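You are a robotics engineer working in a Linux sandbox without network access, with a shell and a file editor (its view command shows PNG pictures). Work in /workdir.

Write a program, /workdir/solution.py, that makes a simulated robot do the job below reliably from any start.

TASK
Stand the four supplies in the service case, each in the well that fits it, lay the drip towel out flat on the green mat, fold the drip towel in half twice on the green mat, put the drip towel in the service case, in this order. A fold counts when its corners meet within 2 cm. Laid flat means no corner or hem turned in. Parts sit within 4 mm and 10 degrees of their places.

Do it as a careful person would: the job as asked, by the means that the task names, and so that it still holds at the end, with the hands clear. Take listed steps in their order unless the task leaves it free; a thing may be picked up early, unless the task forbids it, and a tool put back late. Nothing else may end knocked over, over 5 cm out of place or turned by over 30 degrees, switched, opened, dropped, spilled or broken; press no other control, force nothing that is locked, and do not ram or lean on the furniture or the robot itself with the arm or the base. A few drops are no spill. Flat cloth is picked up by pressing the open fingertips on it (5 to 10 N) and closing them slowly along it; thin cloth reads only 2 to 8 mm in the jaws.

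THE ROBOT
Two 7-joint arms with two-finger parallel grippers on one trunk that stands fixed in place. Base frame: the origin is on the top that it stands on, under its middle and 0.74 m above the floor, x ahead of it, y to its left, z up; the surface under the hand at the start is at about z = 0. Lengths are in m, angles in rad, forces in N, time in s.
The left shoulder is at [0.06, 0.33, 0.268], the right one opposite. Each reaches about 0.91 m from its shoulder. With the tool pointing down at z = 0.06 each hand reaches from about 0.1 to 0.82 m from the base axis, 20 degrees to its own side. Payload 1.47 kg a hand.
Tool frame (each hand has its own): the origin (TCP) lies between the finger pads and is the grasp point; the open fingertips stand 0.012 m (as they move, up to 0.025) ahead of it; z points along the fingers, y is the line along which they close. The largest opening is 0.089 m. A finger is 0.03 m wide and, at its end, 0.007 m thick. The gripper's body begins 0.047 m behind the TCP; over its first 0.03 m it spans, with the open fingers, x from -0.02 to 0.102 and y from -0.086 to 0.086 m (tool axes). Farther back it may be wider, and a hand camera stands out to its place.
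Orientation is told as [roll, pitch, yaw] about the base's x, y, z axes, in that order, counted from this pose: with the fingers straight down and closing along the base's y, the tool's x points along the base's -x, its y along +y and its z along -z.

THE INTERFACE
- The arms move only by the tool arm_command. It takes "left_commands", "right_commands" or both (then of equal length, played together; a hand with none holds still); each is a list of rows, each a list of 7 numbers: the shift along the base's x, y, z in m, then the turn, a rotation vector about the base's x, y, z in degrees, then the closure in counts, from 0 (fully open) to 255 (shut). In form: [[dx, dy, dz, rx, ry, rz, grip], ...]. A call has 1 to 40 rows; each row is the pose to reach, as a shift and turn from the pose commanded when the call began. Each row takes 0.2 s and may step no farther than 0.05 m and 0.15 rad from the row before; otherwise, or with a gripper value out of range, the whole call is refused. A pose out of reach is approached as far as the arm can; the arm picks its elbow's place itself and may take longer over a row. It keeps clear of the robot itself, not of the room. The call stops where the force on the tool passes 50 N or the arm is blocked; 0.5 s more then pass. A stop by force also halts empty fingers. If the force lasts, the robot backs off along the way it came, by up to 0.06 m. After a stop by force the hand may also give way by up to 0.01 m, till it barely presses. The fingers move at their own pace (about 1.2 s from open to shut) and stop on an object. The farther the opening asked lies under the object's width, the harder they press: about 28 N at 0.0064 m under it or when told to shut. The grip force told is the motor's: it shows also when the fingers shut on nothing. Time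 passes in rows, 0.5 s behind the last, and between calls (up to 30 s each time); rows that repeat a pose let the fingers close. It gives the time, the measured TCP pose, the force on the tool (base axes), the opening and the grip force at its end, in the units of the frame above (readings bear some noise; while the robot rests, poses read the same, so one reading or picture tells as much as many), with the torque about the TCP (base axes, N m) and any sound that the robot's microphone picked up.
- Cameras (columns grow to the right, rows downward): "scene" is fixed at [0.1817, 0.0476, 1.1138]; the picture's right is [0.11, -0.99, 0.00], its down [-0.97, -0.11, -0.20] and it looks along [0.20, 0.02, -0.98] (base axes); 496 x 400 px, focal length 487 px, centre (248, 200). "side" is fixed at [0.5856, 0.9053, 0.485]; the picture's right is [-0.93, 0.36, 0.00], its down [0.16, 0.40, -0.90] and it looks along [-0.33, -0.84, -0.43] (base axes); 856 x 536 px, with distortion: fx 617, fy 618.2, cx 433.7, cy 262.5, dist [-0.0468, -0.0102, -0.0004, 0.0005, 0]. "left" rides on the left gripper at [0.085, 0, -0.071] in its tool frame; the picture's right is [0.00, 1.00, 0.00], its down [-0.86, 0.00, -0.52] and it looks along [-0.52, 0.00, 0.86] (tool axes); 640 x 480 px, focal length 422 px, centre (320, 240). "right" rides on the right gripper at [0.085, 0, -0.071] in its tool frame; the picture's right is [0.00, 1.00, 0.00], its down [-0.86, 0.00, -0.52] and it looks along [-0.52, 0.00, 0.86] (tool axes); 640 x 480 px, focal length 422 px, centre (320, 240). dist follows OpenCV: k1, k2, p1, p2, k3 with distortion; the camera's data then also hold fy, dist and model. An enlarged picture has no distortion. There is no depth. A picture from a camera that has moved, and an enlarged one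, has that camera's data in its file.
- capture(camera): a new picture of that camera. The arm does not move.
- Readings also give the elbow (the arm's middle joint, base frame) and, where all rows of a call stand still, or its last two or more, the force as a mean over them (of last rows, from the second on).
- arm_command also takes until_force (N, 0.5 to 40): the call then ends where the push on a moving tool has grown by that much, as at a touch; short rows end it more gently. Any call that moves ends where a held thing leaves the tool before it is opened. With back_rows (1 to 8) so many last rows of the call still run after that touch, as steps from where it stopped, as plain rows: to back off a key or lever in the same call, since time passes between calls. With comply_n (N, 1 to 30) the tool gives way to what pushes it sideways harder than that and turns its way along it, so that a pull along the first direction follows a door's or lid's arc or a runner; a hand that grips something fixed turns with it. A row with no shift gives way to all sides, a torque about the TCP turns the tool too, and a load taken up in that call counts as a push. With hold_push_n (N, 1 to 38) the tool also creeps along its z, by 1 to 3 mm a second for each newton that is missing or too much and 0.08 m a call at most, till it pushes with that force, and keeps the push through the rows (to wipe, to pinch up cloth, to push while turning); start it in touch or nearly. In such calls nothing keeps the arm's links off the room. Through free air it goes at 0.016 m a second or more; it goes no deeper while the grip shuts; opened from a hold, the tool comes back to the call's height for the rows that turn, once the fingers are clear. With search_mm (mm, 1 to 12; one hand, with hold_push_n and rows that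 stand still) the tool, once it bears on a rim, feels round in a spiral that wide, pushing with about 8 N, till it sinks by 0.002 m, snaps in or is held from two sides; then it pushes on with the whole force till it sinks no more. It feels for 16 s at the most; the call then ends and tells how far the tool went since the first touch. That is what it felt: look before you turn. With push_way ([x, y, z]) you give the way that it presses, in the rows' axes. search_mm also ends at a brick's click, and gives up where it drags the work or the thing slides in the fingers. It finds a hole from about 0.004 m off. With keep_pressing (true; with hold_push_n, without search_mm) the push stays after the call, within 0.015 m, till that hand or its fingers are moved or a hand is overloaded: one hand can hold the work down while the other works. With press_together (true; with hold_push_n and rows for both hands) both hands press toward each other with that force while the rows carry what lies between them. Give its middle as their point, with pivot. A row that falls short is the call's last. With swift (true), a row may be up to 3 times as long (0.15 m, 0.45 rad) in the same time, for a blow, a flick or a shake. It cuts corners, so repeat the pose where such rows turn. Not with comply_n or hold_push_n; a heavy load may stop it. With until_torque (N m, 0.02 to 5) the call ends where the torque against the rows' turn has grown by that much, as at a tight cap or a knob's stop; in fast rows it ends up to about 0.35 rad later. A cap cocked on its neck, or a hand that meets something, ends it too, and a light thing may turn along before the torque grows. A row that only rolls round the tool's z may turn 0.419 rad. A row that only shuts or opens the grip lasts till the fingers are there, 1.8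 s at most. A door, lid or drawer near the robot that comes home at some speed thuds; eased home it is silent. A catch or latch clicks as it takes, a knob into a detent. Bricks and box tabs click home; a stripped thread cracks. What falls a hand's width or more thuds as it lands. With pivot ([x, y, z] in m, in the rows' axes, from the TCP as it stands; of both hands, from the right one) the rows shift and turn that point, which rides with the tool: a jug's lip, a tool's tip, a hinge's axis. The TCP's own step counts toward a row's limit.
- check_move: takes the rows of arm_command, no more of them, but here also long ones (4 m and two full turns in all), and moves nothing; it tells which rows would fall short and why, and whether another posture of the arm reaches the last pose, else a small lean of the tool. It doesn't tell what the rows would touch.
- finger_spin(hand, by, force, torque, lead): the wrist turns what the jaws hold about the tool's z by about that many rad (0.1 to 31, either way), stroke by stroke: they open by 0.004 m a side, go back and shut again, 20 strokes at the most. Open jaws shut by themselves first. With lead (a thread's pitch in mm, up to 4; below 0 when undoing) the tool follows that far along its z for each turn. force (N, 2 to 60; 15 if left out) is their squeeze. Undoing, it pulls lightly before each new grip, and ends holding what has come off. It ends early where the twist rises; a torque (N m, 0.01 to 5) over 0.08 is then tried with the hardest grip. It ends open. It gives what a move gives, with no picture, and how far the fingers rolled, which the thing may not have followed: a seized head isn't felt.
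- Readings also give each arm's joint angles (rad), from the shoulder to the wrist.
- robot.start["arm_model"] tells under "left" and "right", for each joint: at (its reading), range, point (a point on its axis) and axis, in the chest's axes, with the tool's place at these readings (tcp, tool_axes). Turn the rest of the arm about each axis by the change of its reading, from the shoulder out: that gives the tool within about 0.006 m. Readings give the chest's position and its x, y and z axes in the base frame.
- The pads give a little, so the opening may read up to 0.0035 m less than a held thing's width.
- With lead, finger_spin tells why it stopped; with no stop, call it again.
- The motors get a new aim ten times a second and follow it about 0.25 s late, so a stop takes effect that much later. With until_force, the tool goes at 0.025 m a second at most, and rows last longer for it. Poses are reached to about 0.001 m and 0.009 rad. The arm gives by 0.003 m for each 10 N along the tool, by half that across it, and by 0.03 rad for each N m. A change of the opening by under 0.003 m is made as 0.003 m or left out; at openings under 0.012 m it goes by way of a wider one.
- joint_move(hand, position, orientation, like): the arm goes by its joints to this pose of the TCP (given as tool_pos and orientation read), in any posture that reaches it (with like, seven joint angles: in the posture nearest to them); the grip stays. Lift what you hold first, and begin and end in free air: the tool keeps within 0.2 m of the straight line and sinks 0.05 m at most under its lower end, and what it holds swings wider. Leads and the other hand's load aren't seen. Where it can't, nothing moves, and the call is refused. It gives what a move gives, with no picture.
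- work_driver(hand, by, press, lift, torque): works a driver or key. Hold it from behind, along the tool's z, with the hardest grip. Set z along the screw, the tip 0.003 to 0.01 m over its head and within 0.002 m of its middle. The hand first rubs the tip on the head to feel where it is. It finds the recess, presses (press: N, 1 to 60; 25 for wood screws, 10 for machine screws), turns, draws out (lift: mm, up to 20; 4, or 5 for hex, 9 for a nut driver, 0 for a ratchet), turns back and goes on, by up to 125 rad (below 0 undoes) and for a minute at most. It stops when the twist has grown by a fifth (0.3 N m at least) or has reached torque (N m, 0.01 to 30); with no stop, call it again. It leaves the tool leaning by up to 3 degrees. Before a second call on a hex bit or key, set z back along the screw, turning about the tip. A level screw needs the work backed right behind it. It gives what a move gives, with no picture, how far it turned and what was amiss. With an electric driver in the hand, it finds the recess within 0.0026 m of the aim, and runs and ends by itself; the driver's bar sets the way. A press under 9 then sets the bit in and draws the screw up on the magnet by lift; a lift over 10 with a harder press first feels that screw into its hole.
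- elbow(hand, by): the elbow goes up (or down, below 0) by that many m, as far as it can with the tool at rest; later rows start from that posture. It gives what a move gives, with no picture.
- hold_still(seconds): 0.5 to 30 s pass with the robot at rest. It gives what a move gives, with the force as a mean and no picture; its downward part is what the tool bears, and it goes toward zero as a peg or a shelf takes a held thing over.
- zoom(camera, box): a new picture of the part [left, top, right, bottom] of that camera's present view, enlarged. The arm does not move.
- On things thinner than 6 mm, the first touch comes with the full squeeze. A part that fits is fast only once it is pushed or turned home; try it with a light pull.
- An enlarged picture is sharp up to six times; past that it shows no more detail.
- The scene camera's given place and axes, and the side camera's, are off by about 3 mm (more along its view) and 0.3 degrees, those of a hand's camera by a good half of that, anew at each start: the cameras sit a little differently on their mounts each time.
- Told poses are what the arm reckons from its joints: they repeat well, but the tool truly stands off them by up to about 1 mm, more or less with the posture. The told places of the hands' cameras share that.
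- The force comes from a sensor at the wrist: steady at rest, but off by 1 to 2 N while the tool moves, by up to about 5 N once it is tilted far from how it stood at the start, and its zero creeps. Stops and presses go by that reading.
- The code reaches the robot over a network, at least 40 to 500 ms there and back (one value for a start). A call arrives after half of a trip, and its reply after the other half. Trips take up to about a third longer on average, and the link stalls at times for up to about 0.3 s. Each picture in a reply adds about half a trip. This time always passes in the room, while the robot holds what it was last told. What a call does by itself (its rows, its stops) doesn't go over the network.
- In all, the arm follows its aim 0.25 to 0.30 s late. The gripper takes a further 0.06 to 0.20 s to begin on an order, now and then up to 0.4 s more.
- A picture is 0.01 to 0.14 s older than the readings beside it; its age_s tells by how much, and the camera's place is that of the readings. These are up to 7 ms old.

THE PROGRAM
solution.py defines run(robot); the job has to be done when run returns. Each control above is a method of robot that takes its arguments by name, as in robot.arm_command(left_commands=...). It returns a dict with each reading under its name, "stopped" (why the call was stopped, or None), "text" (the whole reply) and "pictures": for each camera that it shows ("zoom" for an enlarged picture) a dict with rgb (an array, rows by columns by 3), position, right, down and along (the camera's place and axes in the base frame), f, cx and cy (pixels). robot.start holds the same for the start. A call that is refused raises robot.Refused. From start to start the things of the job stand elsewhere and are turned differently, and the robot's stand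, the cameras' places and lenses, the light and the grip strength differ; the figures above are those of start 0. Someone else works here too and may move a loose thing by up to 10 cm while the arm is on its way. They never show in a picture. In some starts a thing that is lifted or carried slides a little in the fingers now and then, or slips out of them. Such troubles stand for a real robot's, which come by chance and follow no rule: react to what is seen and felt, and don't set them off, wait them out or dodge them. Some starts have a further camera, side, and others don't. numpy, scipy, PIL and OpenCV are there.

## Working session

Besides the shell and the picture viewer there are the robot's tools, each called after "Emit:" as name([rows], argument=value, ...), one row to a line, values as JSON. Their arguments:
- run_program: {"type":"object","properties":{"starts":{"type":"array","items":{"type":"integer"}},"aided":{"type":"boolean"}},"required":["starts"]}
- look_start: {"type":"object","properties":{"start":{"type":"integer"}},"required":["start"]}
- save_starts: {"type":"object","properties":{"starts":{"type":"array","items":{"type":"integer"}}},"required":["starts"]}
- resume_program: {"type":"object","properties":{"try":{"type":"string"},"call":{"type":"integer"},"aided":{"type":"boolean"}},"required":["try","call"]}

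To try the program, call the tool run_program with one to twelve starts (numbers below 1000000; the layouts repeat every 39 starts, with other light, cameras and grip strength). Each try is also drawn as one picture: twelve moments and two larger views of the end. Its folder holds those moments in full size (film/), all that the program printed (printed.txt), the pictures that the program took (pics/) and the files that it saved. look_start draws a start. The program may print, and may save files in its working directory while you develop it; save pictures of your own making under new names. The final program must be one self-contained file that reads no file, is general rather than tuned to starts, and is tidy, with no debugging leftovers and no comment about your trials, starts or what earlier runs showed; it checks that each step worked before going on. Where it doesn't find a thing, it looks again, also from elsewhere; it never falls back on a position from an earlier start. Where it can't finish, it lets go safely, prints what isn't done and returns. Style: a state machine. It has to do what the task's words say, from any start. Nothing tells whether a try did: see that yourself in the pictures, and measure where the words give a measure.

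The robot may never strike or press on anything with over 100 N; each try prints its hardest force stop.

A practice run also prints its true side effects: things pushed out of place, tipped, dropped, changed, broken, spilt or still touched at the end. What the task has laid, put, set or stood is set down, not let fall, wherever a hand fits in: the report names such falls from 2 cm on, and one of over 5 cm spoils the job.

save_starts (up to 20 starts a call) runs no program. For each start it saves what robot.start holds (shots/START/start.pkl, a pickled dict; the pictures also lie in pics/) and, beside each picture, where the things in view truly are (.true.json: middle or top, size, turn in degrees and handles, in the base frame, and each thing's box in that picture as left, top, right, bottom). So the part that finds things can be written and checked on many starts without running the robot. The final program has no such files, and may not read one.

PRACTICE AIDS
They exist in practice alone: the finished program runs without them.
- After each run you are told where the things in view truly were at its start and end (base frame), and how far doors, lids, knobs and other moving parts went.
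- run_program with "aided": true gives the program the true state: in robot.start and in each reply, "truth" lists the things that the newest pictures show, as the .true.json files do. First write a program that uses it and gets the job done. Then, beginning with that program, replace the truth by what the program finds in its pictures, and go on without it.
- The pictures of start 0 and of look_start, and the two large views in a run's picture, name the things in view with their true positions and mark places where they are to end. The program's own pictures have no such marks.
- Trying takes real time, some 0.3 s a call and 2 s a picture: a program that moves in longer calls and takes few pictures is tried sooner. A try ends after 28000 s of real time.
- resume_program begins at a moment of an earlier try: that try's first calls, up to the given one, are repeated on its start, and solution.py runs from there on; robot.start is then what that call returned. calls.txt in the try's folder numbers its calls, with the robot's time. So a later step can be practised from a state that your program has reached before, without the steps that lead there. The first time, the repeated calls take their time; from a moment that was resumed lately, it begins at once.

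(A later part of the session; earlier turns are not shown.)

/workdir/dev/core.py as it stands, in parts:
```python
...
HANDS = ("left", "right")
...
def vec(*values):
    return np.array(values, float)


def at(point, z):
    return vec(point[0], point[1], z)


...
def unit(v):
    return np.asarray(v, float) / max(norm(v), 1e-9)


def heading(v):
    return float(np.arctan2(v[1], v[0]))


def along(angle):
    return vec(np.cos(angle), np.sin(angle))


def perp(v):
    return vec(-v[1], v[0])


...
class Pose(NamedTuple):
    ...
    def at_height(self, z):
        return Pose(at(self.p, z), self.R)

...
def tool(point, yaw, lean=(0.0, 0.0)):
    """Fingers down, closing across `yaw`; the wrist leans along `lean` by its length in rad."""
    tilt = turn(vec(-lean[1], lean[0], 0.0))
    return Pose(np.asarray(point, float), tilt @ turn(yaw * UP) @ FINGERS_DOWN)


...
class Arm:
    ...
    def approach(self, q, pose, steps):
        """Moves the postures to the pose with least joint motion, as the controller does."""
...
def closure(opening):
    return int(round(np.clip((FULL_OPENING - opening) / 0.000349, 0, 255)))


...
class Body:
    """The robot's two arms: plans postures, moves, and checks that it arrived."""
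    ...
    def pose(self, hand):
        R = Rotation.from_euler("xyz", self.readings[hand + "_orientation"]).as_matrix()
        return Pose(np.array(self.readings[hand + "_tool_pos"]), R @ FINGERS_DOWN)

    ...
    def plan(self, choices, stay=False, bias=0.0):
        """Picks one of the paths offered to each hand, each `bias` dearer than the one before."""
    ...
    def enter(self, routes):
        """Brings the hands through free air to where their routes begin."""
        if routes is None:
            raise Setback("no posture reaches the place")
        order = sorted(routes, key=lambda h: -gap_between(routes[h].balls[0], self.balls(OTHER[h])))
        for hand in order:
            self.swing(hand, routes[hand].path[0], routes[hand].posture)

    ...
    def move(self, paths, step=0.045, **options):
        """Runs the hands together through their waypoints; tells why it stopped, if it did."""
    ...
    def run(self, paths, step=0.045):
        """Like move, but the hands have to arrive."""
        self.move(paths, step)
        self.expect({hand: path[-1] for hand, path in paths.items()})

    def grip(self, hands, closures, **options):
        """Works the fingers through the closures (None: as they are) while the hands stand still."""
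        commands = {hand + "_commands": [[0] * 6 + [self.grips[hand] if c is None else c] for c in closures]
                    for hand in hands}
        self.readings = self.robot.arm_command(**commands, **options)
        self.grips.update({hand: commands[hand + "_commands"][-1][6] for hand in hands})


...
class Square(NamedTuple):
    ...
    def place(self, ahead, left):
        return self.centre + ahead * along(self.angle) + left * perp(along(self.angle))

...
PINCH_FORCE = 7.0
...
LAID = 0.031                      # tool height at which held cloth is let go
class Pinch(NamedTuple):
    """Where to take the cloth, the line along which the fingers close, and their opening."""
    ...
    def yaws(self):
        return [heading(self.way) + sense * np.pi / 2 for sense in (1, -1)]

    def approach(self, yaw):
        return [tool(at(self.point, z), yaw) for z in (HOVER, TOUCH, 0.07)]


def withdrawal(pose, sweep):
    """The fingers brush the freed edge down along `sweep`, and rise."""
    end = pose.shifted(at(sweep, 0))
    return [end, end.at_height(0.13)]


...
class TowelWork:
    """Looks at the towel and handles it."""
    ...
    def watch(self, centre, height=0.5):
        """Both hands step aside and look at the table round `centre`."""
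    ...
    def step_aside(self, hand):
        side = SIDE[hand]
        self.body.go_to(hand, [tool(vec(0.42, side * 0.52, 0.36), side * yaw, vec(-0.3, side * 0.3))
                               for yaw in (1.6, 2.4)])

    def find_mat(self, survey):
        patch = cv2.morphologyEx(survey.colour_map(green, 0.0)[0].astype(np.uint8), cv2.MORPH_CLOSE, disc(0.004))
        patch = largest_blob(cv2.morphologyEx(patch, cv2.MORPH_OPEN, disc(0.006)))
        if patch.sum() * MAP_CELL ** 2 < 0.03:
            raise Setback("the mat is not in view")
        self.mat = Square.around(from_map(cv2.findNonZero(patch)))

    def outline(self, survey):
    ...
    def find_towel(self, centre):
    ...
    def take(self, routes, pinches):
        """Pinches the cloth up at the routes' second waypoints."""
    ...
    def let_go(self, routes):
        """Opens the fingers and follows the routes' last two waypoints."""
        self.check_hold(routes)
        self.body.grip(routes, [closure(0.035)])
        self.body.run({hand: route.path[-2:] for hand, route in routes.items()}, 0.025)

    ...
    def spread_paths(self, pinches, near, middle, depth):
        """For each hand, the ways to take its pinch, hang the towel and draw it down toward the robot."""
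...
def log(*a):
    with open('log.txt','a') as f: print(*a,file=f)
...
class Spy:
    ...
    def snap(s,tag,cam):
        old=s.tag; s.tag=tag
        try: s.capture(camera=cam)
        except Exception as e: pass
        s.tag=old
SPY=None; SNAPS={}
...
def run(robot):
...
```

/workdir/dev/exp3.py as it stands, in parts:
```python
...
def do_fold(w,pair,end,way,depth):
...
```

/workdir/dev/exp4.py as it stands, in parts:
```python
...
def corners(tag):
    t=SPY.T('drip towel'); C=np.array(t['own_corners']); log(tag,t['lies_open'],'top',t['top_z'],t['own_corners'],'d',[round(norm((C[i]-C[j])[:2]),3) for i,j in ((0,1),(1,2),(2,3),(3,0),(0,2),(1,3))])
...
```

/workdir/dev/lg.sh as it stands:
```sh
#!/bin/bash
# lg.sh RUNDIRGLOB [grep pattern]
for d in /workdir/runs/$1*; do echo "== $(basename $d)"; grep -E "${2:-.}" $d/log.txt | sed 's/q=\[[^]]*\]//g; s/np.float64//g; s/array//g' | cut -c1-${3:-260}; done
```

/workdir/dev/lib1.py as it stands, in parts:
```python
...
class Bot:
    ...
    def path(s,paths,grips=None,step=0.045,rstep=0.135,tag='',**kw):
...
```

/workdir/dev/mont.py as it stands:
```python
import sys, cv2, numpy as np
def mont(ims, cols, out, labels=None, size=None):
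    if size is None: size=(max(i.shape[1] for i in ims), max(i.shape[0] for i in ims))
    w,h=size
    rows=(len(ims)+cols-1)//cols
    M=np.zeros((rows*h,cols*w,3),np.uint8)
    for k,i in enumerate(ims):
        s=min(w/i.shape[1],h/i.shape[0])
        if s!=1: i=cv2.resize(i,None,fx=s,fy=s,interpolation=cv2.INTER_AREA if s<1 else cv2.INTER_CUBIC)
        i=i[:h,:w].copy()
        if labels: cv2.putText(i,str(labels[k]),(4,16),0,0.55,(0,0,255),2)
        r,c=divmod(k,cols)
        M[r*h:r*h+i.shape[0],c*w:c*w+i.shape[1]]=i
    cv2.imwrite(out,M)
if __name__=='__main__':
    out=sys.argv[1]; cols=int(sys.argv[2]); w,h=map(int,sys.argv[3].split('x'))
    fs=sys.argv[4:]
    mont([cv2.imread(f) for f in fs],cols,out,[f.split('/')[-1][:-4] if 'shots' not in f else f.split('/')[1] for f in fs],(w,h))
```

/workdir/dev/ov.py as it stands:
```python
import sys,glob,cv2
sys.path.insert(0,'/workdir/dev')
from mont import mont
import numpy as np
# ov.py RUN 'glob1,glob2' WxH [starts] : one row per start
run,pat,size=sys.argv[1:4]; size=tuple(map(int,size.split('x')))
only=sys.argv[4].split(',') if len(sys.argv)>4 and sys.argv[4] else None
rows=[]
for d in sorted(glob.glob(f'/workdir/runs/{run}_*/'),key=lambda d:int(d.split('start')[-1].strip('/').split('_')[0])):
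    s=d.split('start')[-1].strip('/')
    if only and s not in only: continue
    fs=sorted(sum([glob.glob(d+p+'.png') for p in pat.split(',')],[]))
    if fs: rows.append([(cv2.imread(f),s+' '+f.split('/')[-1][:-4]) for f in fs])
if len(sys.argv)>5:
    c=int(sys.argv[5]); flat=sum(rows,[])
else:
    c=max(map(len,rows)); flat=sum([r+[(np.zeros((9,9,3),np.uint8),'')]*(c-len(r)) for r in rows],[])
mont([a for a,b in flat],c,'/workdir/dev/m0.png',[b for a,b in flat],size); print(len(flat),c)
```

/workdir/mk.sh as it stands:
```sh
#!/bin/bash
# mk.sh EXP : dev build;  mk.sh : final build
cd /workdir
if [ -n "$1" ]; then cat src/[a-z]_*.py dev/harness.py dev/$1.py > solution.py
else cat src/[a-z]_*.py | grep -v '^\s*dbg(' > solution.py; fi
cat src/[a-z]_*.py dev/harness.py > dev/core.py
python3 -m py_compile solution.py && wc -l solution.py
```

Emit:
resume_program(try="009_start16", call=48, aided=true)

```text
start 16: the program ran to its end; ended at 175 s after 47 calls; force stops 0; side effects: none; picture: runs/011_start16/film.png
truly, at the start (base frame, m): service case middle [0.355, 0.24, 0.015], turned 90.0 degrees; inhibitor bottle middle [0.527, 0.298, 0.04], turned 90.0 degrees; dye dropper middle [0.527, 0.35, 0.036], turned 90.0 degrees; test strip tub middle [0.528, 0.185, 0.032], turned 90.0 degrees; power bridge middle [0.528, 0.242, 0.024], turned 140.0 degrees; drip towel middle [0.427, -0.384, 0.018], its own corners [[0.483, -0.433, 0.003], [0.479, -0.313, 0.001], [0.444, -0.293, 0.001], [0.278, -0.435, 0.001]], 27% lying open; green mat top [0.37, -0.085, 0.0], turned -90.0 degrees; service case top [0.331, 0.24, 0.004], turned 90.0 degrees; brown supply tray middle [0.528, 0.27, 0.005], turned 90.0 degrees; fan nut middle [0.446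, 0.42, 0.012], turned -90.0 degrees; fan nut middle [0.488, 0.42, 0.012], turned -90.0 degrees; fan nut middle [0.404, 0.42, 0.012], turned -90.0 degrees; fan nut middle [0.362, 0.42, 0.012], turned -90.0 degrees; fan hub middle [0.298, 0.42, 0.014], turned 90.0 degrees; radiator fan middle [0.345, 0.535, 0.013], turned 94.0 degrees; finger guard middle [0.51, 0.545, 0.008], turned 95.0 degrees
truly, at the end (base frame, m): service case middle [0.355, 0.24, 0.015], turned 90.0 degrees; inhibitor bottle middle [0.527, 0.298, 0.04], turned 90.0 degrees; dye dropper middle [0.527, 0.35, 0.036], turned 90.0 degrees; test strip tub middle [0.528, 0.185, 0.032], turned 90.0 degrees; power bridge middle [0.528, 0.242, 0.024], turned 140.0 degrees; drip towel middle [0.385, -0.087, 0.003], its own corners [[0.461, -0.243, 0.006], [0.433, -0.227, 0.001], [0.453, 0.071, 0.001], [0.457, 0.062, 0.022]], 52% lying open; green mat top [0.37, -0.085, 0.0], turned -90.0 degrees; service case top [0.331, 0.24, 0.004], turned 90.0 degrees; brown supply tray middle [0.528, 0.27, 0.005], turned 90.0 degrees
```

```bash
cd /workdir && dev/lg.sh 011 '^[a-z]|hold_push|Error|STOP' | grep -v '^tray\|^pinched'; python3 dev/ov.py 011 'x*iron*,x*pinched*,x*up*,x*watch_r' 400x300 16 4
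```

```text
== 011_start16
start 0.98 top 0.018 [[0.538, -0.269, 0.001], [0.239, -0.261, 0.016], [0.236, 0.048, 0.013], [0.539, 0.038, 0.018]] d [0.299, 0.309, 0.303, 0.307, 0.438, 0.424]
ironed 0.98 top 0.017 [[0.538, -0.269, 0.001], [0.238, -0.261, 0.016], [0.236, 0.048, 0.013], [0.54, 0.039, 0.017]] d [0.3, 0.309, 0.304, 0.308, 0.438, 0.426]
  #15 [121.5/42] arm_c4 {'hold_push_n': 5} | l [0.244 0.045 0.026] [0.   0.   1.56] F=[-0.7  1.5  7.7] w=0.0 g=20.7   
ironed 0.98 top 0.017 [[0.538, -0.269, 0.001], [0.238, -0.261, 0.016], [0.233, 0.049, 0.006], [0.54, 0.039, 0.017]] d [0.3, 0.31, 0.307, 0.308, 0.441, 0.426]
  #23 [136.3/74] arm_c4 {'hold_push_n': 15} | r [ 0.238 -0.256  0.026] [-0.    0.01 -0.79] F=[-3.7 -0.5 18.3] w=0.0 g=23.1   
ironed 0.99 top 0.017 [[0.532, -0.274, 0.001], [0.224, -0.275, 0.012], [0.222, 0.04, 0.007], [0.529, 0.033, 0.017]] d [0.308, 0.315, 0.307, 0.307, 0.441, 0.433]
flat 0.99 top 0.017 [[0.532, -0.274, 0.001], [0.224, -0.275, 0.012], [0.222, 0.04, 0.007], [0.529, 0.033, 0.017]] d [0.308, 0.315, 0.307, 0.307, 0.441, 0.433]
fold plan [(0.5114789304803653), 1000.0]
  #34 [158.7/127] arm_c6 {'hold_push_n': 7.0} | l [0.375 0.018 0.026] [-0.01  0.    1.57] F=[0.9 0.8 6.1] w=0.0027 g=9.3  | r [ 0.375 -0.257  0.026] [ 0.01  0.   -1.57] F=[0.  0.5 5.4] w=0.0024 g=27.8   
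up {'name': 'drip towel', 'centre': [0.374, -0.118, 0.106], 'corners': [[0.392, 0.032, 0.037], [0.367, 0.042, 0.036], [0.361, -0.273, 0.039], [0.38, -0.275, 0.111]], 'top_z': 0.19, 'own_corners': [[0.369, -0.274, 0.033], [0.361, -0.273, 0.039], [0.367, 0.042, 
fold1 0.52 top 0.022 [[0.461, -0.243, 0.006], [0.433, -0.227, 0.001], [0.453, 0.071, 0.001], [0.457, 0.062, 0.022]] d [0.032, 0.299, 0.01, 0.305, 0.314, 0.29]
fold plan [1000.0, 1000.0]
9 4
```

View /workdir/dev/m0.png

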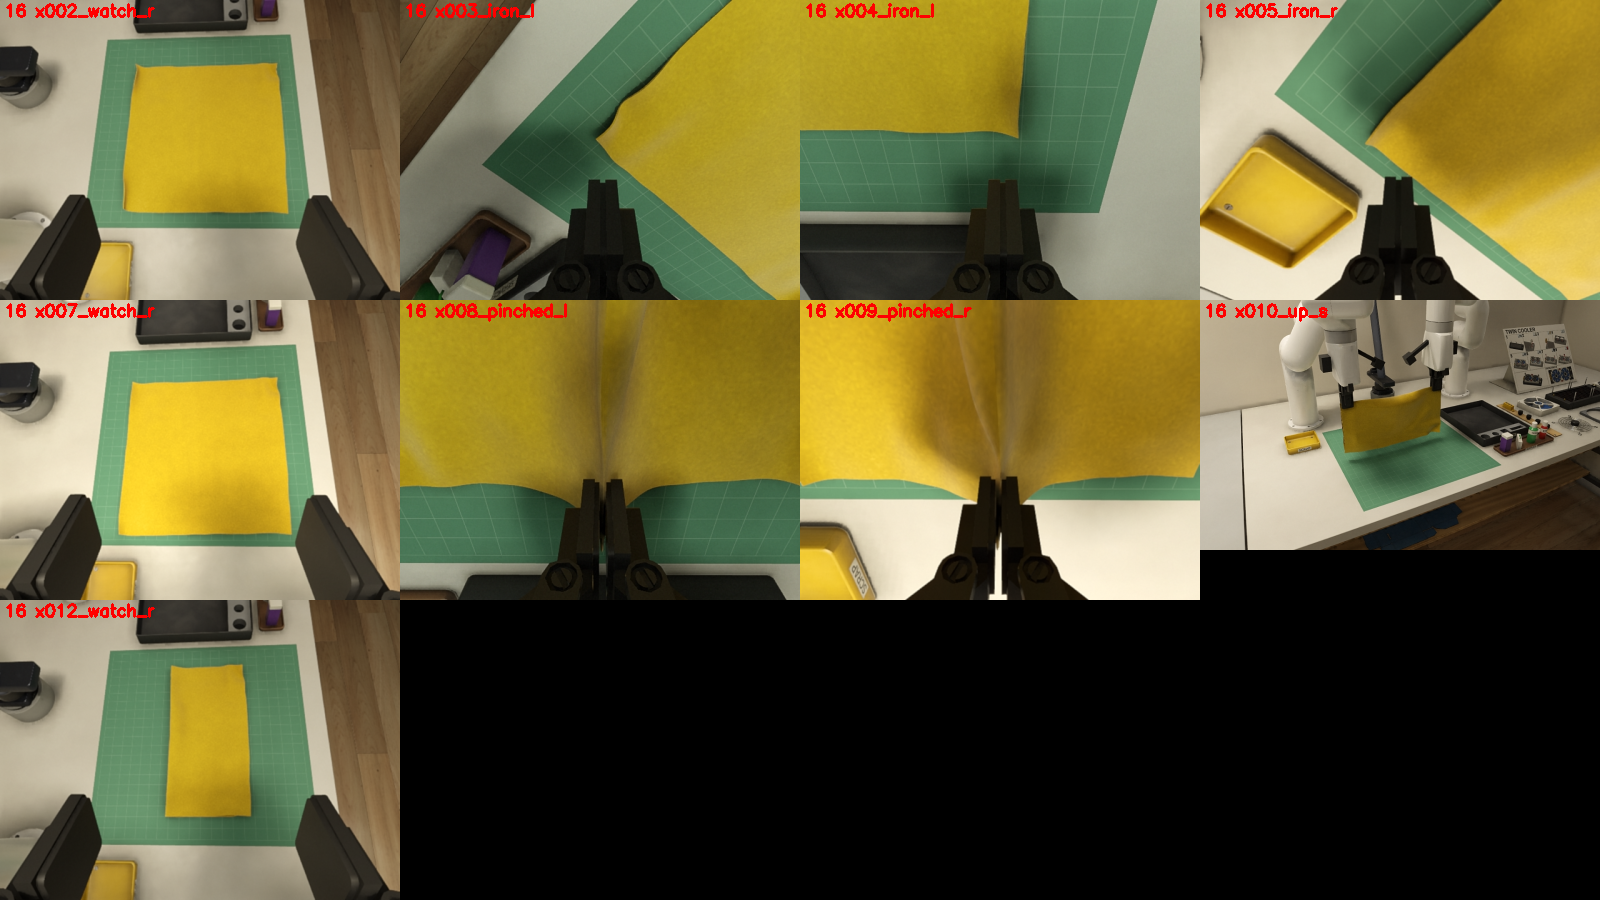

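```bash
cd /workdir && cat > dev/exp5.py <<'E'
exec(open('/workdir/dev/exp4.py').read())
def experiment(spy,S):
    b=Body(spy); w=TowelWork(b); h='right'
    spy.snap('s','right'); corners('start')
    for k,(to,F) in enumerate([(0.02,4),(0.012,4),(0.007,4),(0.004,4),(0,4)]):
        C=np.array(spy.T('drip towel')['own_corners'])[:,:2]
        inw=unit(C[3]-C[0]); side=unit(C[1]-C[0])
        pn=Pinch(C[0]+0.016*side+0.014*inw,inw,0.044)
        c,r=b.plan({h:[pn.approach(y) for y in pn.yaws()]}); b.enter(r); P=r[h].path
        b.grips[h]=closure(pn.opening); b.move({h:[P[1]]},0.025)
        cl=closure(to) if to else 255
        b.grip([h],[None]*4+[cl,cl],hold_push_n=F); b.run({h:[P[2]]},0.025); spy.snap('up',h); corners(f'up {to}')
        b.run({h:[P[1]]},0.025); b.grip([h],[closure(0.044)]); b.run({h:[P[0]]}); spy.snap('after',h); corners('after')
    for F,T in ((10,4),(10,38)):
        C=np.array(spy.T('drip towel')['own_corners'])[:,:2]
        pn=Pinch(C[0]+0.012*side+0.012*inw,inw,0.0)
        P=[tool(at(pn.point+o*inw,z),heading(-P[0].R[:,0])) for o,z in ((0.03,0.1),(0.03,0.035),(0,0.035),(0,0.1))]
        b.grip([h],[255]); b.run({h:P[:3]},0.025); b.grip([h],[None]*T,hold_push_n=F); b.run({h:P[3:]}); spy.snap('press',h); corners('press')
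E
./mk.sh exp5
```

```text
913 solution.py
```

Emit:
resume_program(try="009_start16", call=48, aided=true)

```text
start 16: the program ran to its end; ended at 176 s after 56 calls; force stops 0; side effects: none; picture: runs/012_start16/film.png
truly, at the start (base frame, m): service case middle [0.355, 0.24, 0.015], turned 90.0 degrees; inhibitor bottle middle [0.527, 0.298, 0.04], turned 90.0 degrees; dye dropper middle [0.527, 0.35, 0.036], turned 90.0 degrees; test strip tub middle [0.528, 0.185, 0.032], turned 90.0 degrees; power bridge middle [0.528, 0.242, 0.024], turned 140.0 degrees; drip towel middle [0.427, -0.384, 0.018], its own corners [[0.483, -0.433, 0.003], [0.479, -0.313, 0.001], [0.444, -0.293, 0.001], [0.278, -0.435, 0.001]], 27% lying open; green mat top [0.37, -0.085, 0.0], turned -90.0 degrees; service case top [0.331, 0.24, 0.004], turned 90.0 degrees; brown supply tray middle [0.528, 0.27, 0.005], turned 90.0 degrees; fan nut middle [0.446, 0.42, 0.012], turned -90.0 degrees; fan nut middle [0.488, 0.42, 0.012], turned -90.0 degrees; fan nut middle [0.404, 0.42, 0.012], turned -90.0 degrees; fan nut middle [0.362, 0.42, 0.012], turned -90.0 degrees; fan hub middle [0.298, 0.42, 0.014], turned 90.0 degrees; radiator fan middle [0.345, 0.535, 0.013], turned 94.0 degrees; finger guard middle [0.51, 0.545, 0.008], turned 95.0 degrees
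truly, at the end (base frame, m): service case middle [0.355, 0.24, 0.015], turned 90.0 degrees; inhibitor bottle middle [0.527, 0.298, 0.04], turned 90.0 degrees; dye dropper middle [0.527, 0.35, 0.036], turned 90.0 degrees; test strip tub middle [0.528, 0.185, 0.032], turned 90.0 degrees; power bridge middle [0.528, 0.242, 0.024], turned 140.0 degrees; drip towel middle [0.406, -0.157, 0.002], its own corners [[0.523, -0.343, 0.001], [0.237, -0.278, 0.016], [0.29, 0.029, 0.012], [0.586, -0.047, 0.018]], 97% lying open; green mat top [0.37, -0.085, 0.0], turned -90.0 degrees; service case top [0.331, 0.24, 0.004], turned 90.0 degrees
```

```bash
cd /workdir && dev/lg.sh 012 '^[a-z]|hold_push|Error|STOP' 150 | sed 's/\], \[0.2[0-9]*, -0.*//' | grep -v '^tray\|^pinched'; python3 dev/ov.py 012 'x*up*,x*after*,x*press*' 400x300 16 4
```

```text
== 012_start16
start 0.98 top 0.018 [[0.538, -0.269, 0.001
  #4 [109.4/11] arm_c6 {'hold_push_n': 4} | r [ 0.522 -0.253  0.026] [ 0. -0.  0.] F=[0.1 1.  3.9] w=0.0204 g=0.5   
up 0.02 0.98 top 0.018 [[0.535, -0.279, 0.001
after 0.98 top 0.018 [[0.535, -0.279, 0.001
  #13 [119.1/32] arm_c6 {'hold_push_n': 4} | r [ 0.52  -0.263  0.026] [ 0.   -0.   -0.03] F=[-0.1  0.8  4.1] w=0.0124 g=0.4   
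up 0.012 0.98 top 0.018 [[0.533, -0.292, 0.001
after 0.98 top 0.018 [[0.532, -0.292, 0.001
  #22 [128.9/57] arm_c6 {'hold_push_n': 4} | r [ 0.517 -0.276  0.025] [ 0.01 -0.   -0.08] F=[0.1 1.  3.9] w=0.0065 g=0.0   
  #23 [129.8/60] arm_c2  | r [ 0.516 -0.277  0.069] [-0.    0.   -0.07] F=[-0.4  0.1  0.3] w=0.0065 g=0.0  STOP stopped in row 2 (right hand): the hel
up 0.007 0.98 top 0.018 [[0.529, -0.306, 0.001
after 0.98 top 0.018 [[0.528, -0.309, 0.001
  #31 [139.1/83] arm_c6 {'hold_push_n': 4} | r [ 0.514 -0.293  0.025] [ 0.    0.   -0.12] F=[-1.  -0.6  4.6] w=0.0041 g=0.1   
up 0.004 0.95 top 0.059 [[0.529, -0.294, 0.044
after 0.98 top 0.018 [[0.528, -0.324, 0.001
  #40 [153.0/125] arm_c6 {'hold_push_n': 4} | r [ 0.515 -0.308  0.025] [ 0.   -0.   -0.17] F=[-0.5 -1.   4.3] w=0.0027 g=7.8   
up 0 0.94 top 0.058 [[0.528, -0.309, 0.044
after 0.97 top 0.017 [[0.525, -0.336, 0.001
  #49 [162.8/152] arm_c4 {'hold_push_n': 10} | r [ 0.516 -0.322  0.025] [ 0.    0.   -0.17] F=[-2.6  0.1 13. ] w=0.0 g=22.1   
press 0.97 top 0.017 [[0.523, -0.342, 0.001
  #54 [175.2/185] arm_c38 {'hold_push_n': 10} | r [ 0.514 -0.328  0.025] [-0.   -0.   -0.18] F=[-1.   0.1 10.6] w=0.0 g=22.9   
press 0.97 top 0.018 [[0.523, -0.343, 0.001
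12 4
```

View /workdir/dev/m0.png

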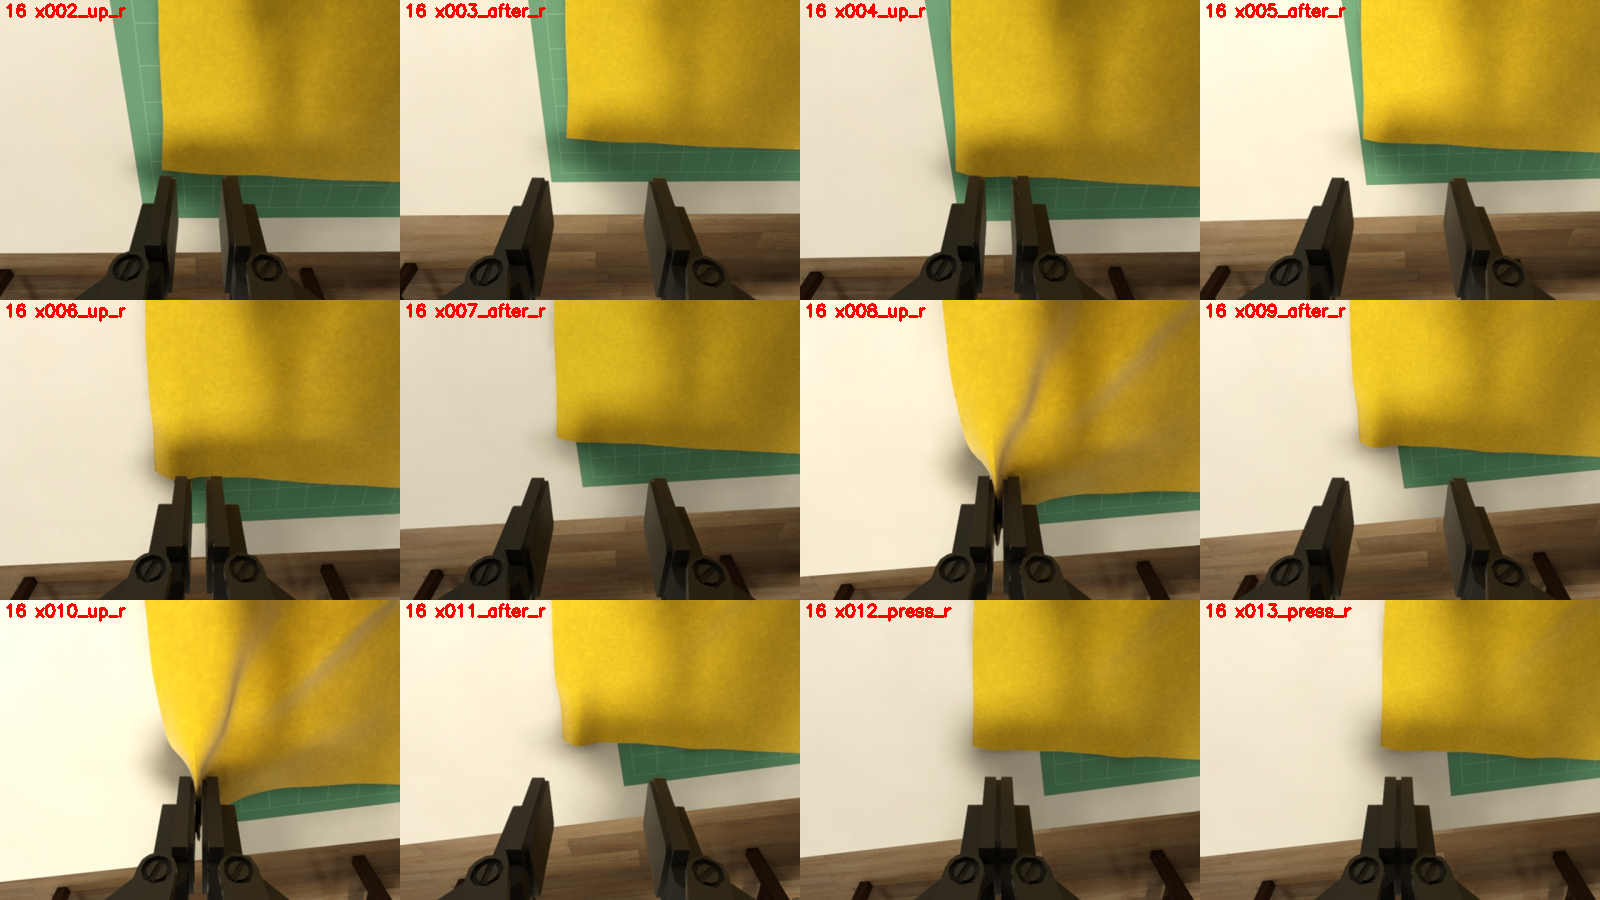

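```bash
cd /workdir && cat > dev/exp6.py <<'E'
exec(open('/workdir/dev/exp4.py').read())
def pressed_release(b,routes,outs,opening,F=4,shift=True):
    hands=list(routes)
    rows={h+'_commands':[[0]*6+[b.grips[h]]]*4 for h in hands}
    n=6
    for h in hands:
        rows[h+'_commands']=rows[h+'_commands']+[list(at(outs[h]*(opening/2 if shift else 0)*k/n,0))+[0,0,0,closure(opening*k/n)] for k in range(1,n+1)]
        rows[h+'_commands']+=[rows[h+'_commands'][-1]]*2
        b.grips[h]=closure(opening)
    b.readings=b.robot.arm_command(**rows,hold_push_n=F)
    b.run({h:[b.pose(h).at_height(0.12)] for h in hands},0.025)
def experiment(spy,S):
    global LAID,PINCH_FORCE
    b=Body(spy); w=TowelWork(b); spy.tag='watch'; SNAPS['pinched']=['hands']
    sv=w.watch(vec(0.38,-0.12)); w.find_mat(sv)
    for k,(ahead,stub,op,ro) in enumerate([(vec(0,1),0.009,0.034,0.045),(vec(0,1),0.014,0.03,0.05),(vec(0,1),0.006,0.04,0.05)]):
        o=w.find_towel(w.mat.centre) if k else w.outline(sv)[0]; corners('flat'); bx=o.box; C=bx.corners(); C=bx.centre+(C-bx.centre)*0.985
        a,c=C[3],C[2]   # right hem
        way=unit(a-c); inw=perp(way)
        pair=[Pinch(c+0.017*way+(stub+op/2)*inw,inw,op),Pinch(a-0.017*way+(stub+op/2)*inw,inw,op)]
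        pinches=dict(zip(HANDS,pair)); LAID=0.045; PINCH_FORCE=5
        cost,routes=b.plan(w.spread_paths(pinches,-0.11,0,0.29)); log('plan',cost)
        w.take(routes,pinches)
        b.run({h:routes[h].path[3:6] for h in HANDS}); spy.snap('up','side')
        b.run({h:routes[h].path[6:8]+[routes[h].path[7].at_height(0.031)] for h in HANDS},0.03)
        for h in HANDS: spy.snap('laid',h)
        pressed_release(b,routes,{h:vec(-1,0) for h in HANDS},ro)
        for h in HANDS: spy.snap('rel',h)
    o=w.find_towel(w.mat.centre); corners('flat')
E
./mk.sh exp6
```

```text
924 solution.py
```

Emit:
resume_program(try="009_start16", call=48, aided=true)

```text
start 16: the program ran to its end; ended at 191 s after 53 calls; force stops 0; side effects: drip towel is still touched; picture: runs/013_start16/film.png
truly, at the start (base frame, m): service case middle [0.355, 0.24, 0.015], turned 90.0 degrees; inhibitor bottle middle [0.527, 0.298, 0.04], turned 90.0 degrees; dye dropper middle [0.527, 0.35, 0.036], turned 90.0 degrees; test strip tub middle [0.528, 0.185, 0.032], turned 90.0 degrees; power bridge middle [0.528, 0.242, 0.024], turned 140.0 degrees; drip towel middle [0.427, -0.384, 0.018], its own corners [[0.483, -0.433, 0.003], [0.479, -0.313, 0.001], [0.444, -0.293, 0.001], [0.278, -0.435, 0.001]], 27% lying open; green mat top [0.37, -0.085, 0.0], turned -90.0 degrees; service case top [0.331, 0.24, 0.004], turned 90.0 degrees; brown supply tray middle [0.528, 0.27, 0.005], turned 90.0 degrees; fan nut middle [0.446, 0.42, 0.012], turned -90.0 degrees; fan nut middle [0.488, 0.42, 0.012], turned -90.0 degrees; fan nut middle [0.404, 0.42, 0.012], turned -90.0 degrees; fan nut middle [0.362, 0.42, 0.012], turned -90.0 degrees; fan hub middle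 [0.298, 0.42, 0.014], turned 90.0 degrees; radiator fan middle [0.345, 0.535, 0.013], turned 94.0 degrees; finger guard middle [0.51, 0.545, 0.008], turned 95.0 degrees
truly, at the end (base frame, m): service case middle [0.355, 0.24, 0.015], turned 90.0 degrees; inhibitor bottle middle [0.527, 0.298, 0.04], turned 90.0 degrees; dye dropper middle [0.527, 0.35, 0.036], turned 90.0 degrees; test strip tub middle [0.528, 0.185, 0.032], turned 90.0 degrees; power bridge middle [0.528, 0.242, 0.024], turned 140.0 degrees; drip towel middle [0.423, -0.201, 0.018], its own corners [[0.392, -0.193, 0.002], [0.557, -0.255, 0.051], [0.511, -0.209, 0.017], [0.231, -0.22, 0.002]], 39% lying open; green mat top [0.37, -0.085, 0.0], turned -90.0 degrees; service case top [0.331, 0.24, 0.004], turned 90.0 degrees
```

```bash
cd /workdir && dev/lg.sh 013 '^[a-z]|hold_push|Error|STOP' 230 | grep -v '^tray\|^pinched'; python3 dev/ov.py 013 'x*pinched*,x*up*,x*rel*,x*watch_r' 320x240 16 6
```

```text
== 013_start16
flat 0.98 top 0.018 [[0.538, -0.269, 0.001], [0.239, -0.261, 0.016], [0.236, 0.048, 0.013], [0.539, 0.038, 0.018]] d [0.299, 0.309, 0.303, 0.307, 0.438, 0.424]
plan 6.885359625472851
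  #8 [117.5/28] arm_c6 {'hold_push_n': 5} | l [ 0.246 -0.24   0.026] [0.   0.   3.13] F=[0.1 0.2 5. ] w=0.0024 g=28.2  | r [ 0.524 -0.241  0.027] [0.   0.   3.13] F=[-0.2 -0.3  5.5] w=0.002 g=28.3   
  #17 [130.1/84] arm_c12 {'hold_push_n': 4} | l [0.237 0.053 0.026] [-0.    0.    1.57] F=[ 0.2 -0.1  0. ] w=0.0449 g=0.0  | r [ 0.235 -0.225  0.028] [-0.    0.    1.56] F=[0. 0. 0.] w=0.0456 g=0.0   
flat 0.95 top 0.023 [[0.22, -0.236, 0.001], [0.207, 0.07, 0.006], [0.524, 0.069, 0.01], [0.512, -0.238, 0.018]] d [0.306, 0.317, 0.307, 0.292, 0.431, 0.433]
plan 1.6507756854979307
  #29 [156.2/145] arm_c6 {'hold_push_n': 5} | l [ 0.225 -0.212  0.026] [0.   0.   3.14] F=[-0.3  0.8  4.9] w=0.0015 g=9.4  | r [ 0.507 -0.211  0.027] [ 0. -0. -0.] F=[ 0.3 -0.7  5.1] w=0.0024 g=27.6   
  #33 [161.2/173] arm_c14  | l [0.591 0.052 0.339] [-0.6   0.    1.56] F=[-0.2 -0.1  0.2] w=0.0 g=0.0  | r [ 0.589 -0.229  0.339] [ 0.6  -0.   -1.57] F=[-0.3 -0.3 -0.6] w=0.0024 g=27.9  STOP stopped in row 14 (left hand): the held
  #38 [168.8/213] arm_c12 {'hold_push_n': 4} | l [0.235 0.054 0.023] [-0.    0.    1.56] F=[0.2 2.9 6.3] w=0.0503 g=0.4  | r [ 0.233 -0.226  0.028] [-0.    0.   -1.58] F=[0.3 0.  0. ] w=0.05 g=0.1   
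flat 0.45 top 0.053 [[0.392, -0.193, 0.001], [0.567, -0.269, 0.013], [0.496, -0.207, 0.012], [0.216, -0.226, 0.002]] d [0.191, 0.094, 0.281, 0.179, 0.105, 0.354]
plan 3.166722372541359
  #50 [189.6/254] arm_c6 {'hold_push_n': 5} | l [ 0.24  -0.276  0.024] [ 0.01  0.   -3.08] F=[-0.5  2.6  5. ] w=0.0 g=19.4  | r [ 0.547 -0.255  0.027] [ 0.   -0.01  0.07] F=[-1.4  0.   5.8] w=0.0027 g=28.5   
15 6
```

View /workdir/dev/m0.png

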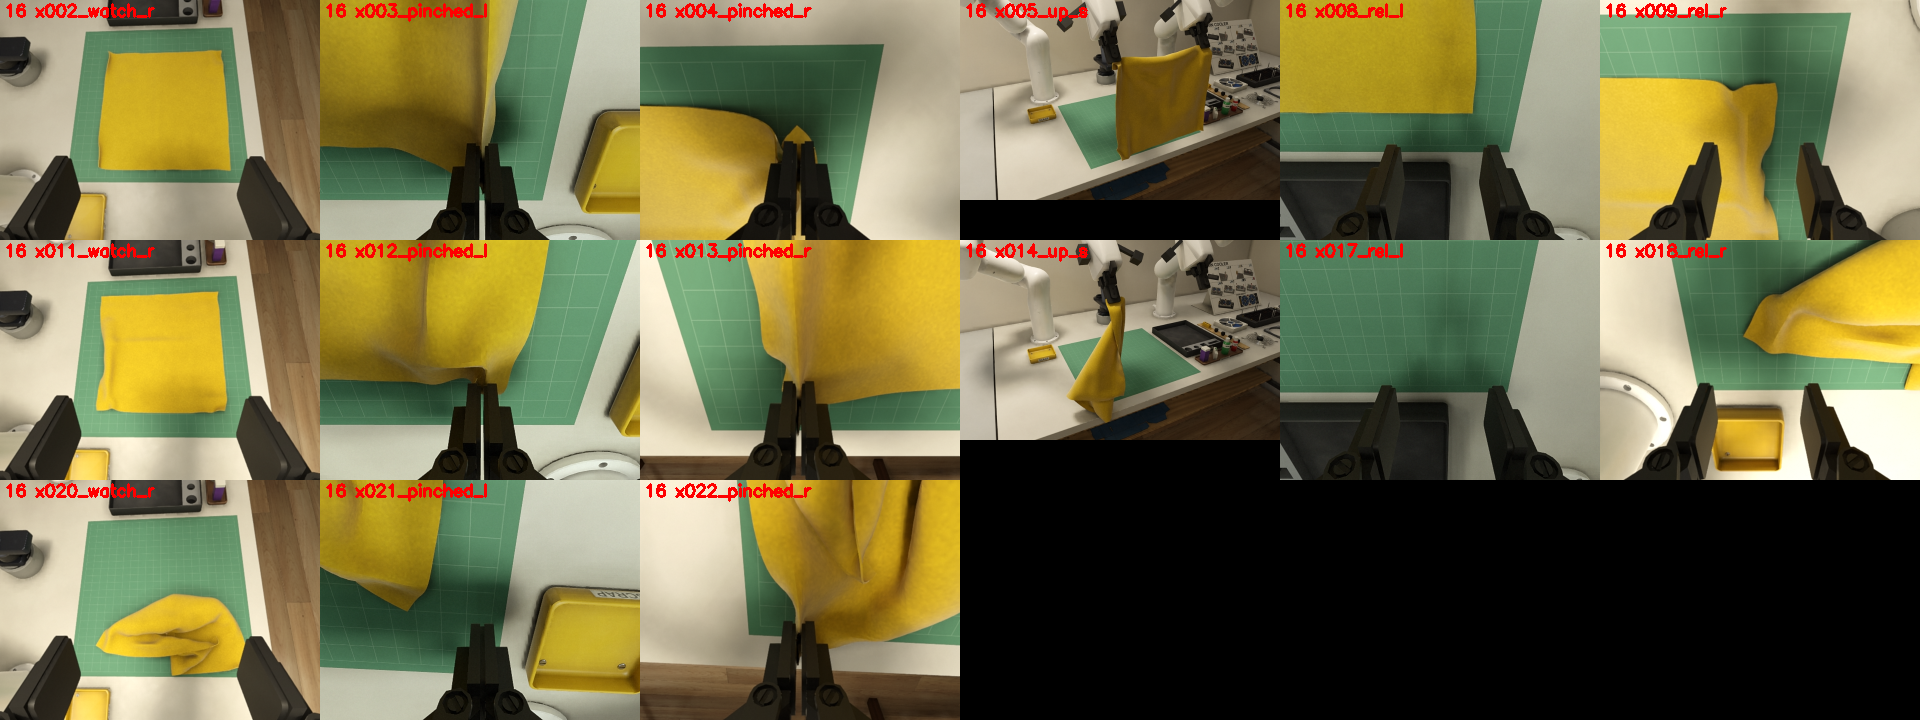

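```bash
cd /workdir && cat > dev/lib7.py <<'E'
exec(open('/workdir/dev/exp4.py').read())
def smooth(w,tips,centre,F=3,r0=0.10,over=0.004):
    b=w.body; best=None
    for hands in (HANDS,HANDS[::-1]):
        ch={}
        for h,tip in zip(hands,tips):
            out=unit(tip-centre); ch[h]=[[tool(at(p,z),yaw) for p,z in ((tip-r0*out,0.12),(tip-r0*out,0.03),(tip+over*out,0.03),(tip+over*out,0.12))] for yaw in Pinch(tip,out).yaws()]
        c,r=b.plan(ch)
        if best is None or c<best[0]: best=(c,r)
    log('smooth plan',best[0]); r=best[1]; b.enter(r)
    b.grip(HANDS,[255]); b.run({h:r[h].path[1:2] for h in HANDS},0.03)
    b.grip(HANDS,[None]*3,hold_push_n=F)
    b.move({h:[r[h].path[2].at_height(b.pose(h).p[2])] for h in HANDS},0.008,hold_push_n=F)
    b.run({h:r[h].path[3:] for h in HANDS})
def one_fold(w,h,pn,end,way,depth,extra=0.05,F=7):
    b=w.body; paths=[]
    far=end-(depth+extra)*way; top=depth+0.045
    for yaw in pn.yaws():
        p=pn.approach(yaw)+[tool(at(m,z),yaw) for m,z in ((pn.point,top),(far,top),(far+0.6*(end-far),0.07),(end,0.035))]
        paths.append(p+withdrawal(p[-1],vec(0,0)))
    c,r=b.plan({h:paths}); w.take(r,{h:pn}); P=r[h].path
    b.run({h:P[3:4]},0.03); SPY.snap('up','side'); corners('up'); b.run({h:P[4:7]},0.03); w.let_go(r)
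E
cat > dev/exp7.py <<'E'
exec(open('/workdir/dev/lib7.py').read())
def experiment(spy,S):
    global HAS_SIDE
    HAS_SIDE=True
    b=Body(spy); w=TowelWork(b); spy.tag='watch'; SNAPS['pinched']=['hands']
    sv=w.watch(vec(0.38,-0.12)); w.find_mat(sv); o=w.outline(sv)[0]; corners('flat')
    for i in (0,1):
        C=o.box.corners(); smooth(w,(C[i],C[i+2]),o.box.centre)
        o=w.find_towel(w.mat.centre); corners('smoothed')
    bx=o.box; ax=along(bx.angle)
    pair=[Pinch(bx.place(0,s*(bx.size[1]/2-0.022)),ax,0.036) for s in (1,-1)]
    do_fold(w,pair,w.mat.place(-0.05,0),vec(-1,0),0.155)
    o=w.find_towel(w.mat.centre); corners('fold1')
    bx=o.box; ay=perp(along(bx.angle)); w.step_aside('left')
    one_fold(w,'right',Pinch(bx.place(0,0),ay,0.05),w.mat.place(0.03,0.08),vec(0,1),0.155)
    o=w.find_towel(w.mat.centre); corners('fold2')
E
./mk.sh exp7
```

```text
911 solution.py
```

Emit:
resume_program(try="009_start16", call=48, aided=true)

```text
start 16: the program ran to its end; ended at 207 s after 61 calls; force stops 0; side effects: none; picture: runs/014_start16/film.png
truly, at the start (base frame, m): service case middle [0.355, 0.24, 0.015], turned 90.0 degrees; inhibitor bottle middle [0.527, 0.298, 0.04], turned 90.0 degrees; dye dropper middle [0.527, 0.35, 0.036], turned 90.0 degrees; test strip tub middle [0.528, 0.185, 0.032], turned 90.0 degrees; power bridge middle [0.528, 0.242, 0.024], turned 140.0 degrees; drip towel middle [0.427, -0.384, 0.018], its own corners [[0.483, -0.433, 0.003], [0.479, -0.313, 0.001], [0.444, -0.293, 0.001], [0.278, -0.435, 0.001]], 27% lying open; green mat top [0.37, -0.085, 0.0], turned -90.0 degrees; service case top [0.331, 0.24, 0.004], turned 90.0 degrees; brown supply tray middle [0.528, 0.27,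 0.005], turned 90.0 degrees; fan nut middle [0.446, 0.42, 0.012], turned -90.0 degrees; fan nut middle [0.488, 0.42, 0.012], turned -90.0 degrees; fan nut middle [0.404, 0.42, 0.012], turned -90.0 degrees; fan nut middle [0.362, 0.42, 0.012], turned -90.0 degrees; fan hub middle [0.298, 0.42, 0.014], turned 90.0 degrees; radiator fan middle [0.345, 0.535, 0.013], turned 94.0 degrees; finger guard middle [0.51, 0.545, 0.008], turned 95.0 degrees
truly, at the end (base frame, m): service case middle [0.355, 0.24, 0.015], turned 90.0 degrees; inhibitor bottle middle [0.527, 0.298, 0.04], turned 90.0 degrees; dye dropper middle [0.527, 0.35, 0.036], turned 90.0 degrees; test strip tub middle [0.528, 0.185, 0.032], turned 90.0 degrees; power bridge middle [0.528, 0.242, 0.024], turned 140.0 degrees; drip towel middle [0.397, -0.065, 0.009], its own corners [[0.486, -0.153, 0.001], [0.443, -0.155, 0.001], [0.449, -0.143, 0.001], [0.429, -0.085, 0.001]], 26% lying open; green mat top [0.37, -0.085, 0.0], turned -90.0 degrees; service case top [0.331, 0.24, 0.004], turned 90.0 degrees; brown supply tray middle [0.528, 0.27, 0.005], turned 90.0 degrees
```

```bash
cd /workdir && dev/lg.sh 014 '^[a-z]|hold_push|Error|STOP' 230 | grep -v '^tray\|^pinched\|^up {'; python3 dev/ov.py 014 'x*pinched*,x*up*,x*rel*,x*watch_r' 400x300 16 5
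```

```text
== 014_start16
flat 0.98 top 0.018 [[0.538, -0.269, 0.001], [0.239, -0.261, 0.016], [0.236, 0.048, 0.013], [0.539, 0.038, 0.018]] d [0.299, 0.309, 0.303, 0.307, 0.438, 0.424]
smooth plan 1.5476266808294177
  #9 [117.5/21] arm_c3 {'hold_push_n': 3} | l [ 0.475 -0.023  0.026] [-0.   -0.    2.35] F=[-0.2 -0.1  0.5] w=0.0 g=20.4  | r [ 0.298 -0.197  0.028] [ 0.  -0.  -0.8] F=[ 0.1  0.3 -0.1] w=0.0 g=22.3   
  #10 [121.0/32] arm_c14 {'hold_push_n': 3} | l [0.549 0.05  0.026] [0.   0.   2.35] F=[-0.8 -1.1  3.4] w=0.0 g=21.0  | r [ 0.226 -0.269  0.024] [ 0.    0.   -0.79] F=[1.4 1.8 3.9] w=0.0 g=22.4   
smoothed 0.93 top 0.018 [[0.594, -0.206, 0.001], [0.309, -0.22, 0.011], [0.293, 0.087, 0.011], [0.598, 0.101, 0.018]] d [0.285, 0.307, 0.305, 0.307, 0.42, 0.432]
smooth plan 5.504068090062032
  #21 [140.1/58] arm_c3 {'hold_push_n': 3} | l [0.365 0.03  0.026] [ 0.   -0.    0.83] F=[0.  0.2 0.7] w=0.0 g=18.8  | r [ 0.546 -0.135  0.026] [-0.    0.   -2.32] F=[-0.1 -0.2  0. ] w=0.0 g=23.1   
  #22 [143.3/75] arm_c13 {'hold_push_n': 3} | l [0.29  0.099 0.026] [-0.   -0.    0.83] F=[ 2.1 -1.9  3.6] w=0.0 g=18.3  | r [ 0.622 -0.206  0.025] [ 0.   -0.   -2.31] F=[-1.2  1.   3.1] w=0.0 g=22.9   
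smoothed 0.87 top 0.021 [[0.581, -0.185, 0.001], [0.294, -0.182, 0.012], [0.254, 0.122, 0.004], [0.554, 0.103, 0.021]] d [0.287, 0.307, 0.301, 0.289, 0.449, 0.386]
fold plan [(0.3286870390261951), 1000.0]
  #32 [164.2/126] arm_c6 {'hold_push_n': 7.0} | l [0.408 0.111 0.026] [-0.01  0.    1.63] F=[-0.2  1.1  6.9] w=0.0032 g=3.6  | r [ 0.424 -0.17   0.026] [ 0.01  0.01 -1.52] F=[-0.5 -0.2  6.7] w=0.0027 g=7.9   
fold1 0.5 top 0.023 [[0.475, -0.244, 0.001], [0.413, -0.222, 0.001], [0.456, 0.071, 0.004], [0.454, 0.061, 0.023]] d [0.066, 0.296, 0.01, 0.306, 0.316, 0.286]
  #49 [190.5/209] arm_c6 {'hold_push_n': 7.0} | r [ 0.392 -0.083  0.027] [ 0.   -0.   -0.01] F=[-0.4 -0.6  8.6] w=0.0036 g=27.7   
up 0.09 top 0.193 [[0.471, -0.078, 0.033], [0.441, -0.082, 0.027], [0.449, -0.077, 0.033], [0.432, -0.048, 0.046]] d [0.03, 0.009, 0.034, 0.049, 0.022, 0.035]
fold2 0.26 top 0.04 [[0.486, -0.153, 0.001], [0.443, -0.155, 0.001], [0.449, -0.143, 0.001], [0.429, -0.085, 0.001]] d [0.043, 0.013, 0.061, 0.089, 0.038, 0.071]
10 5
```

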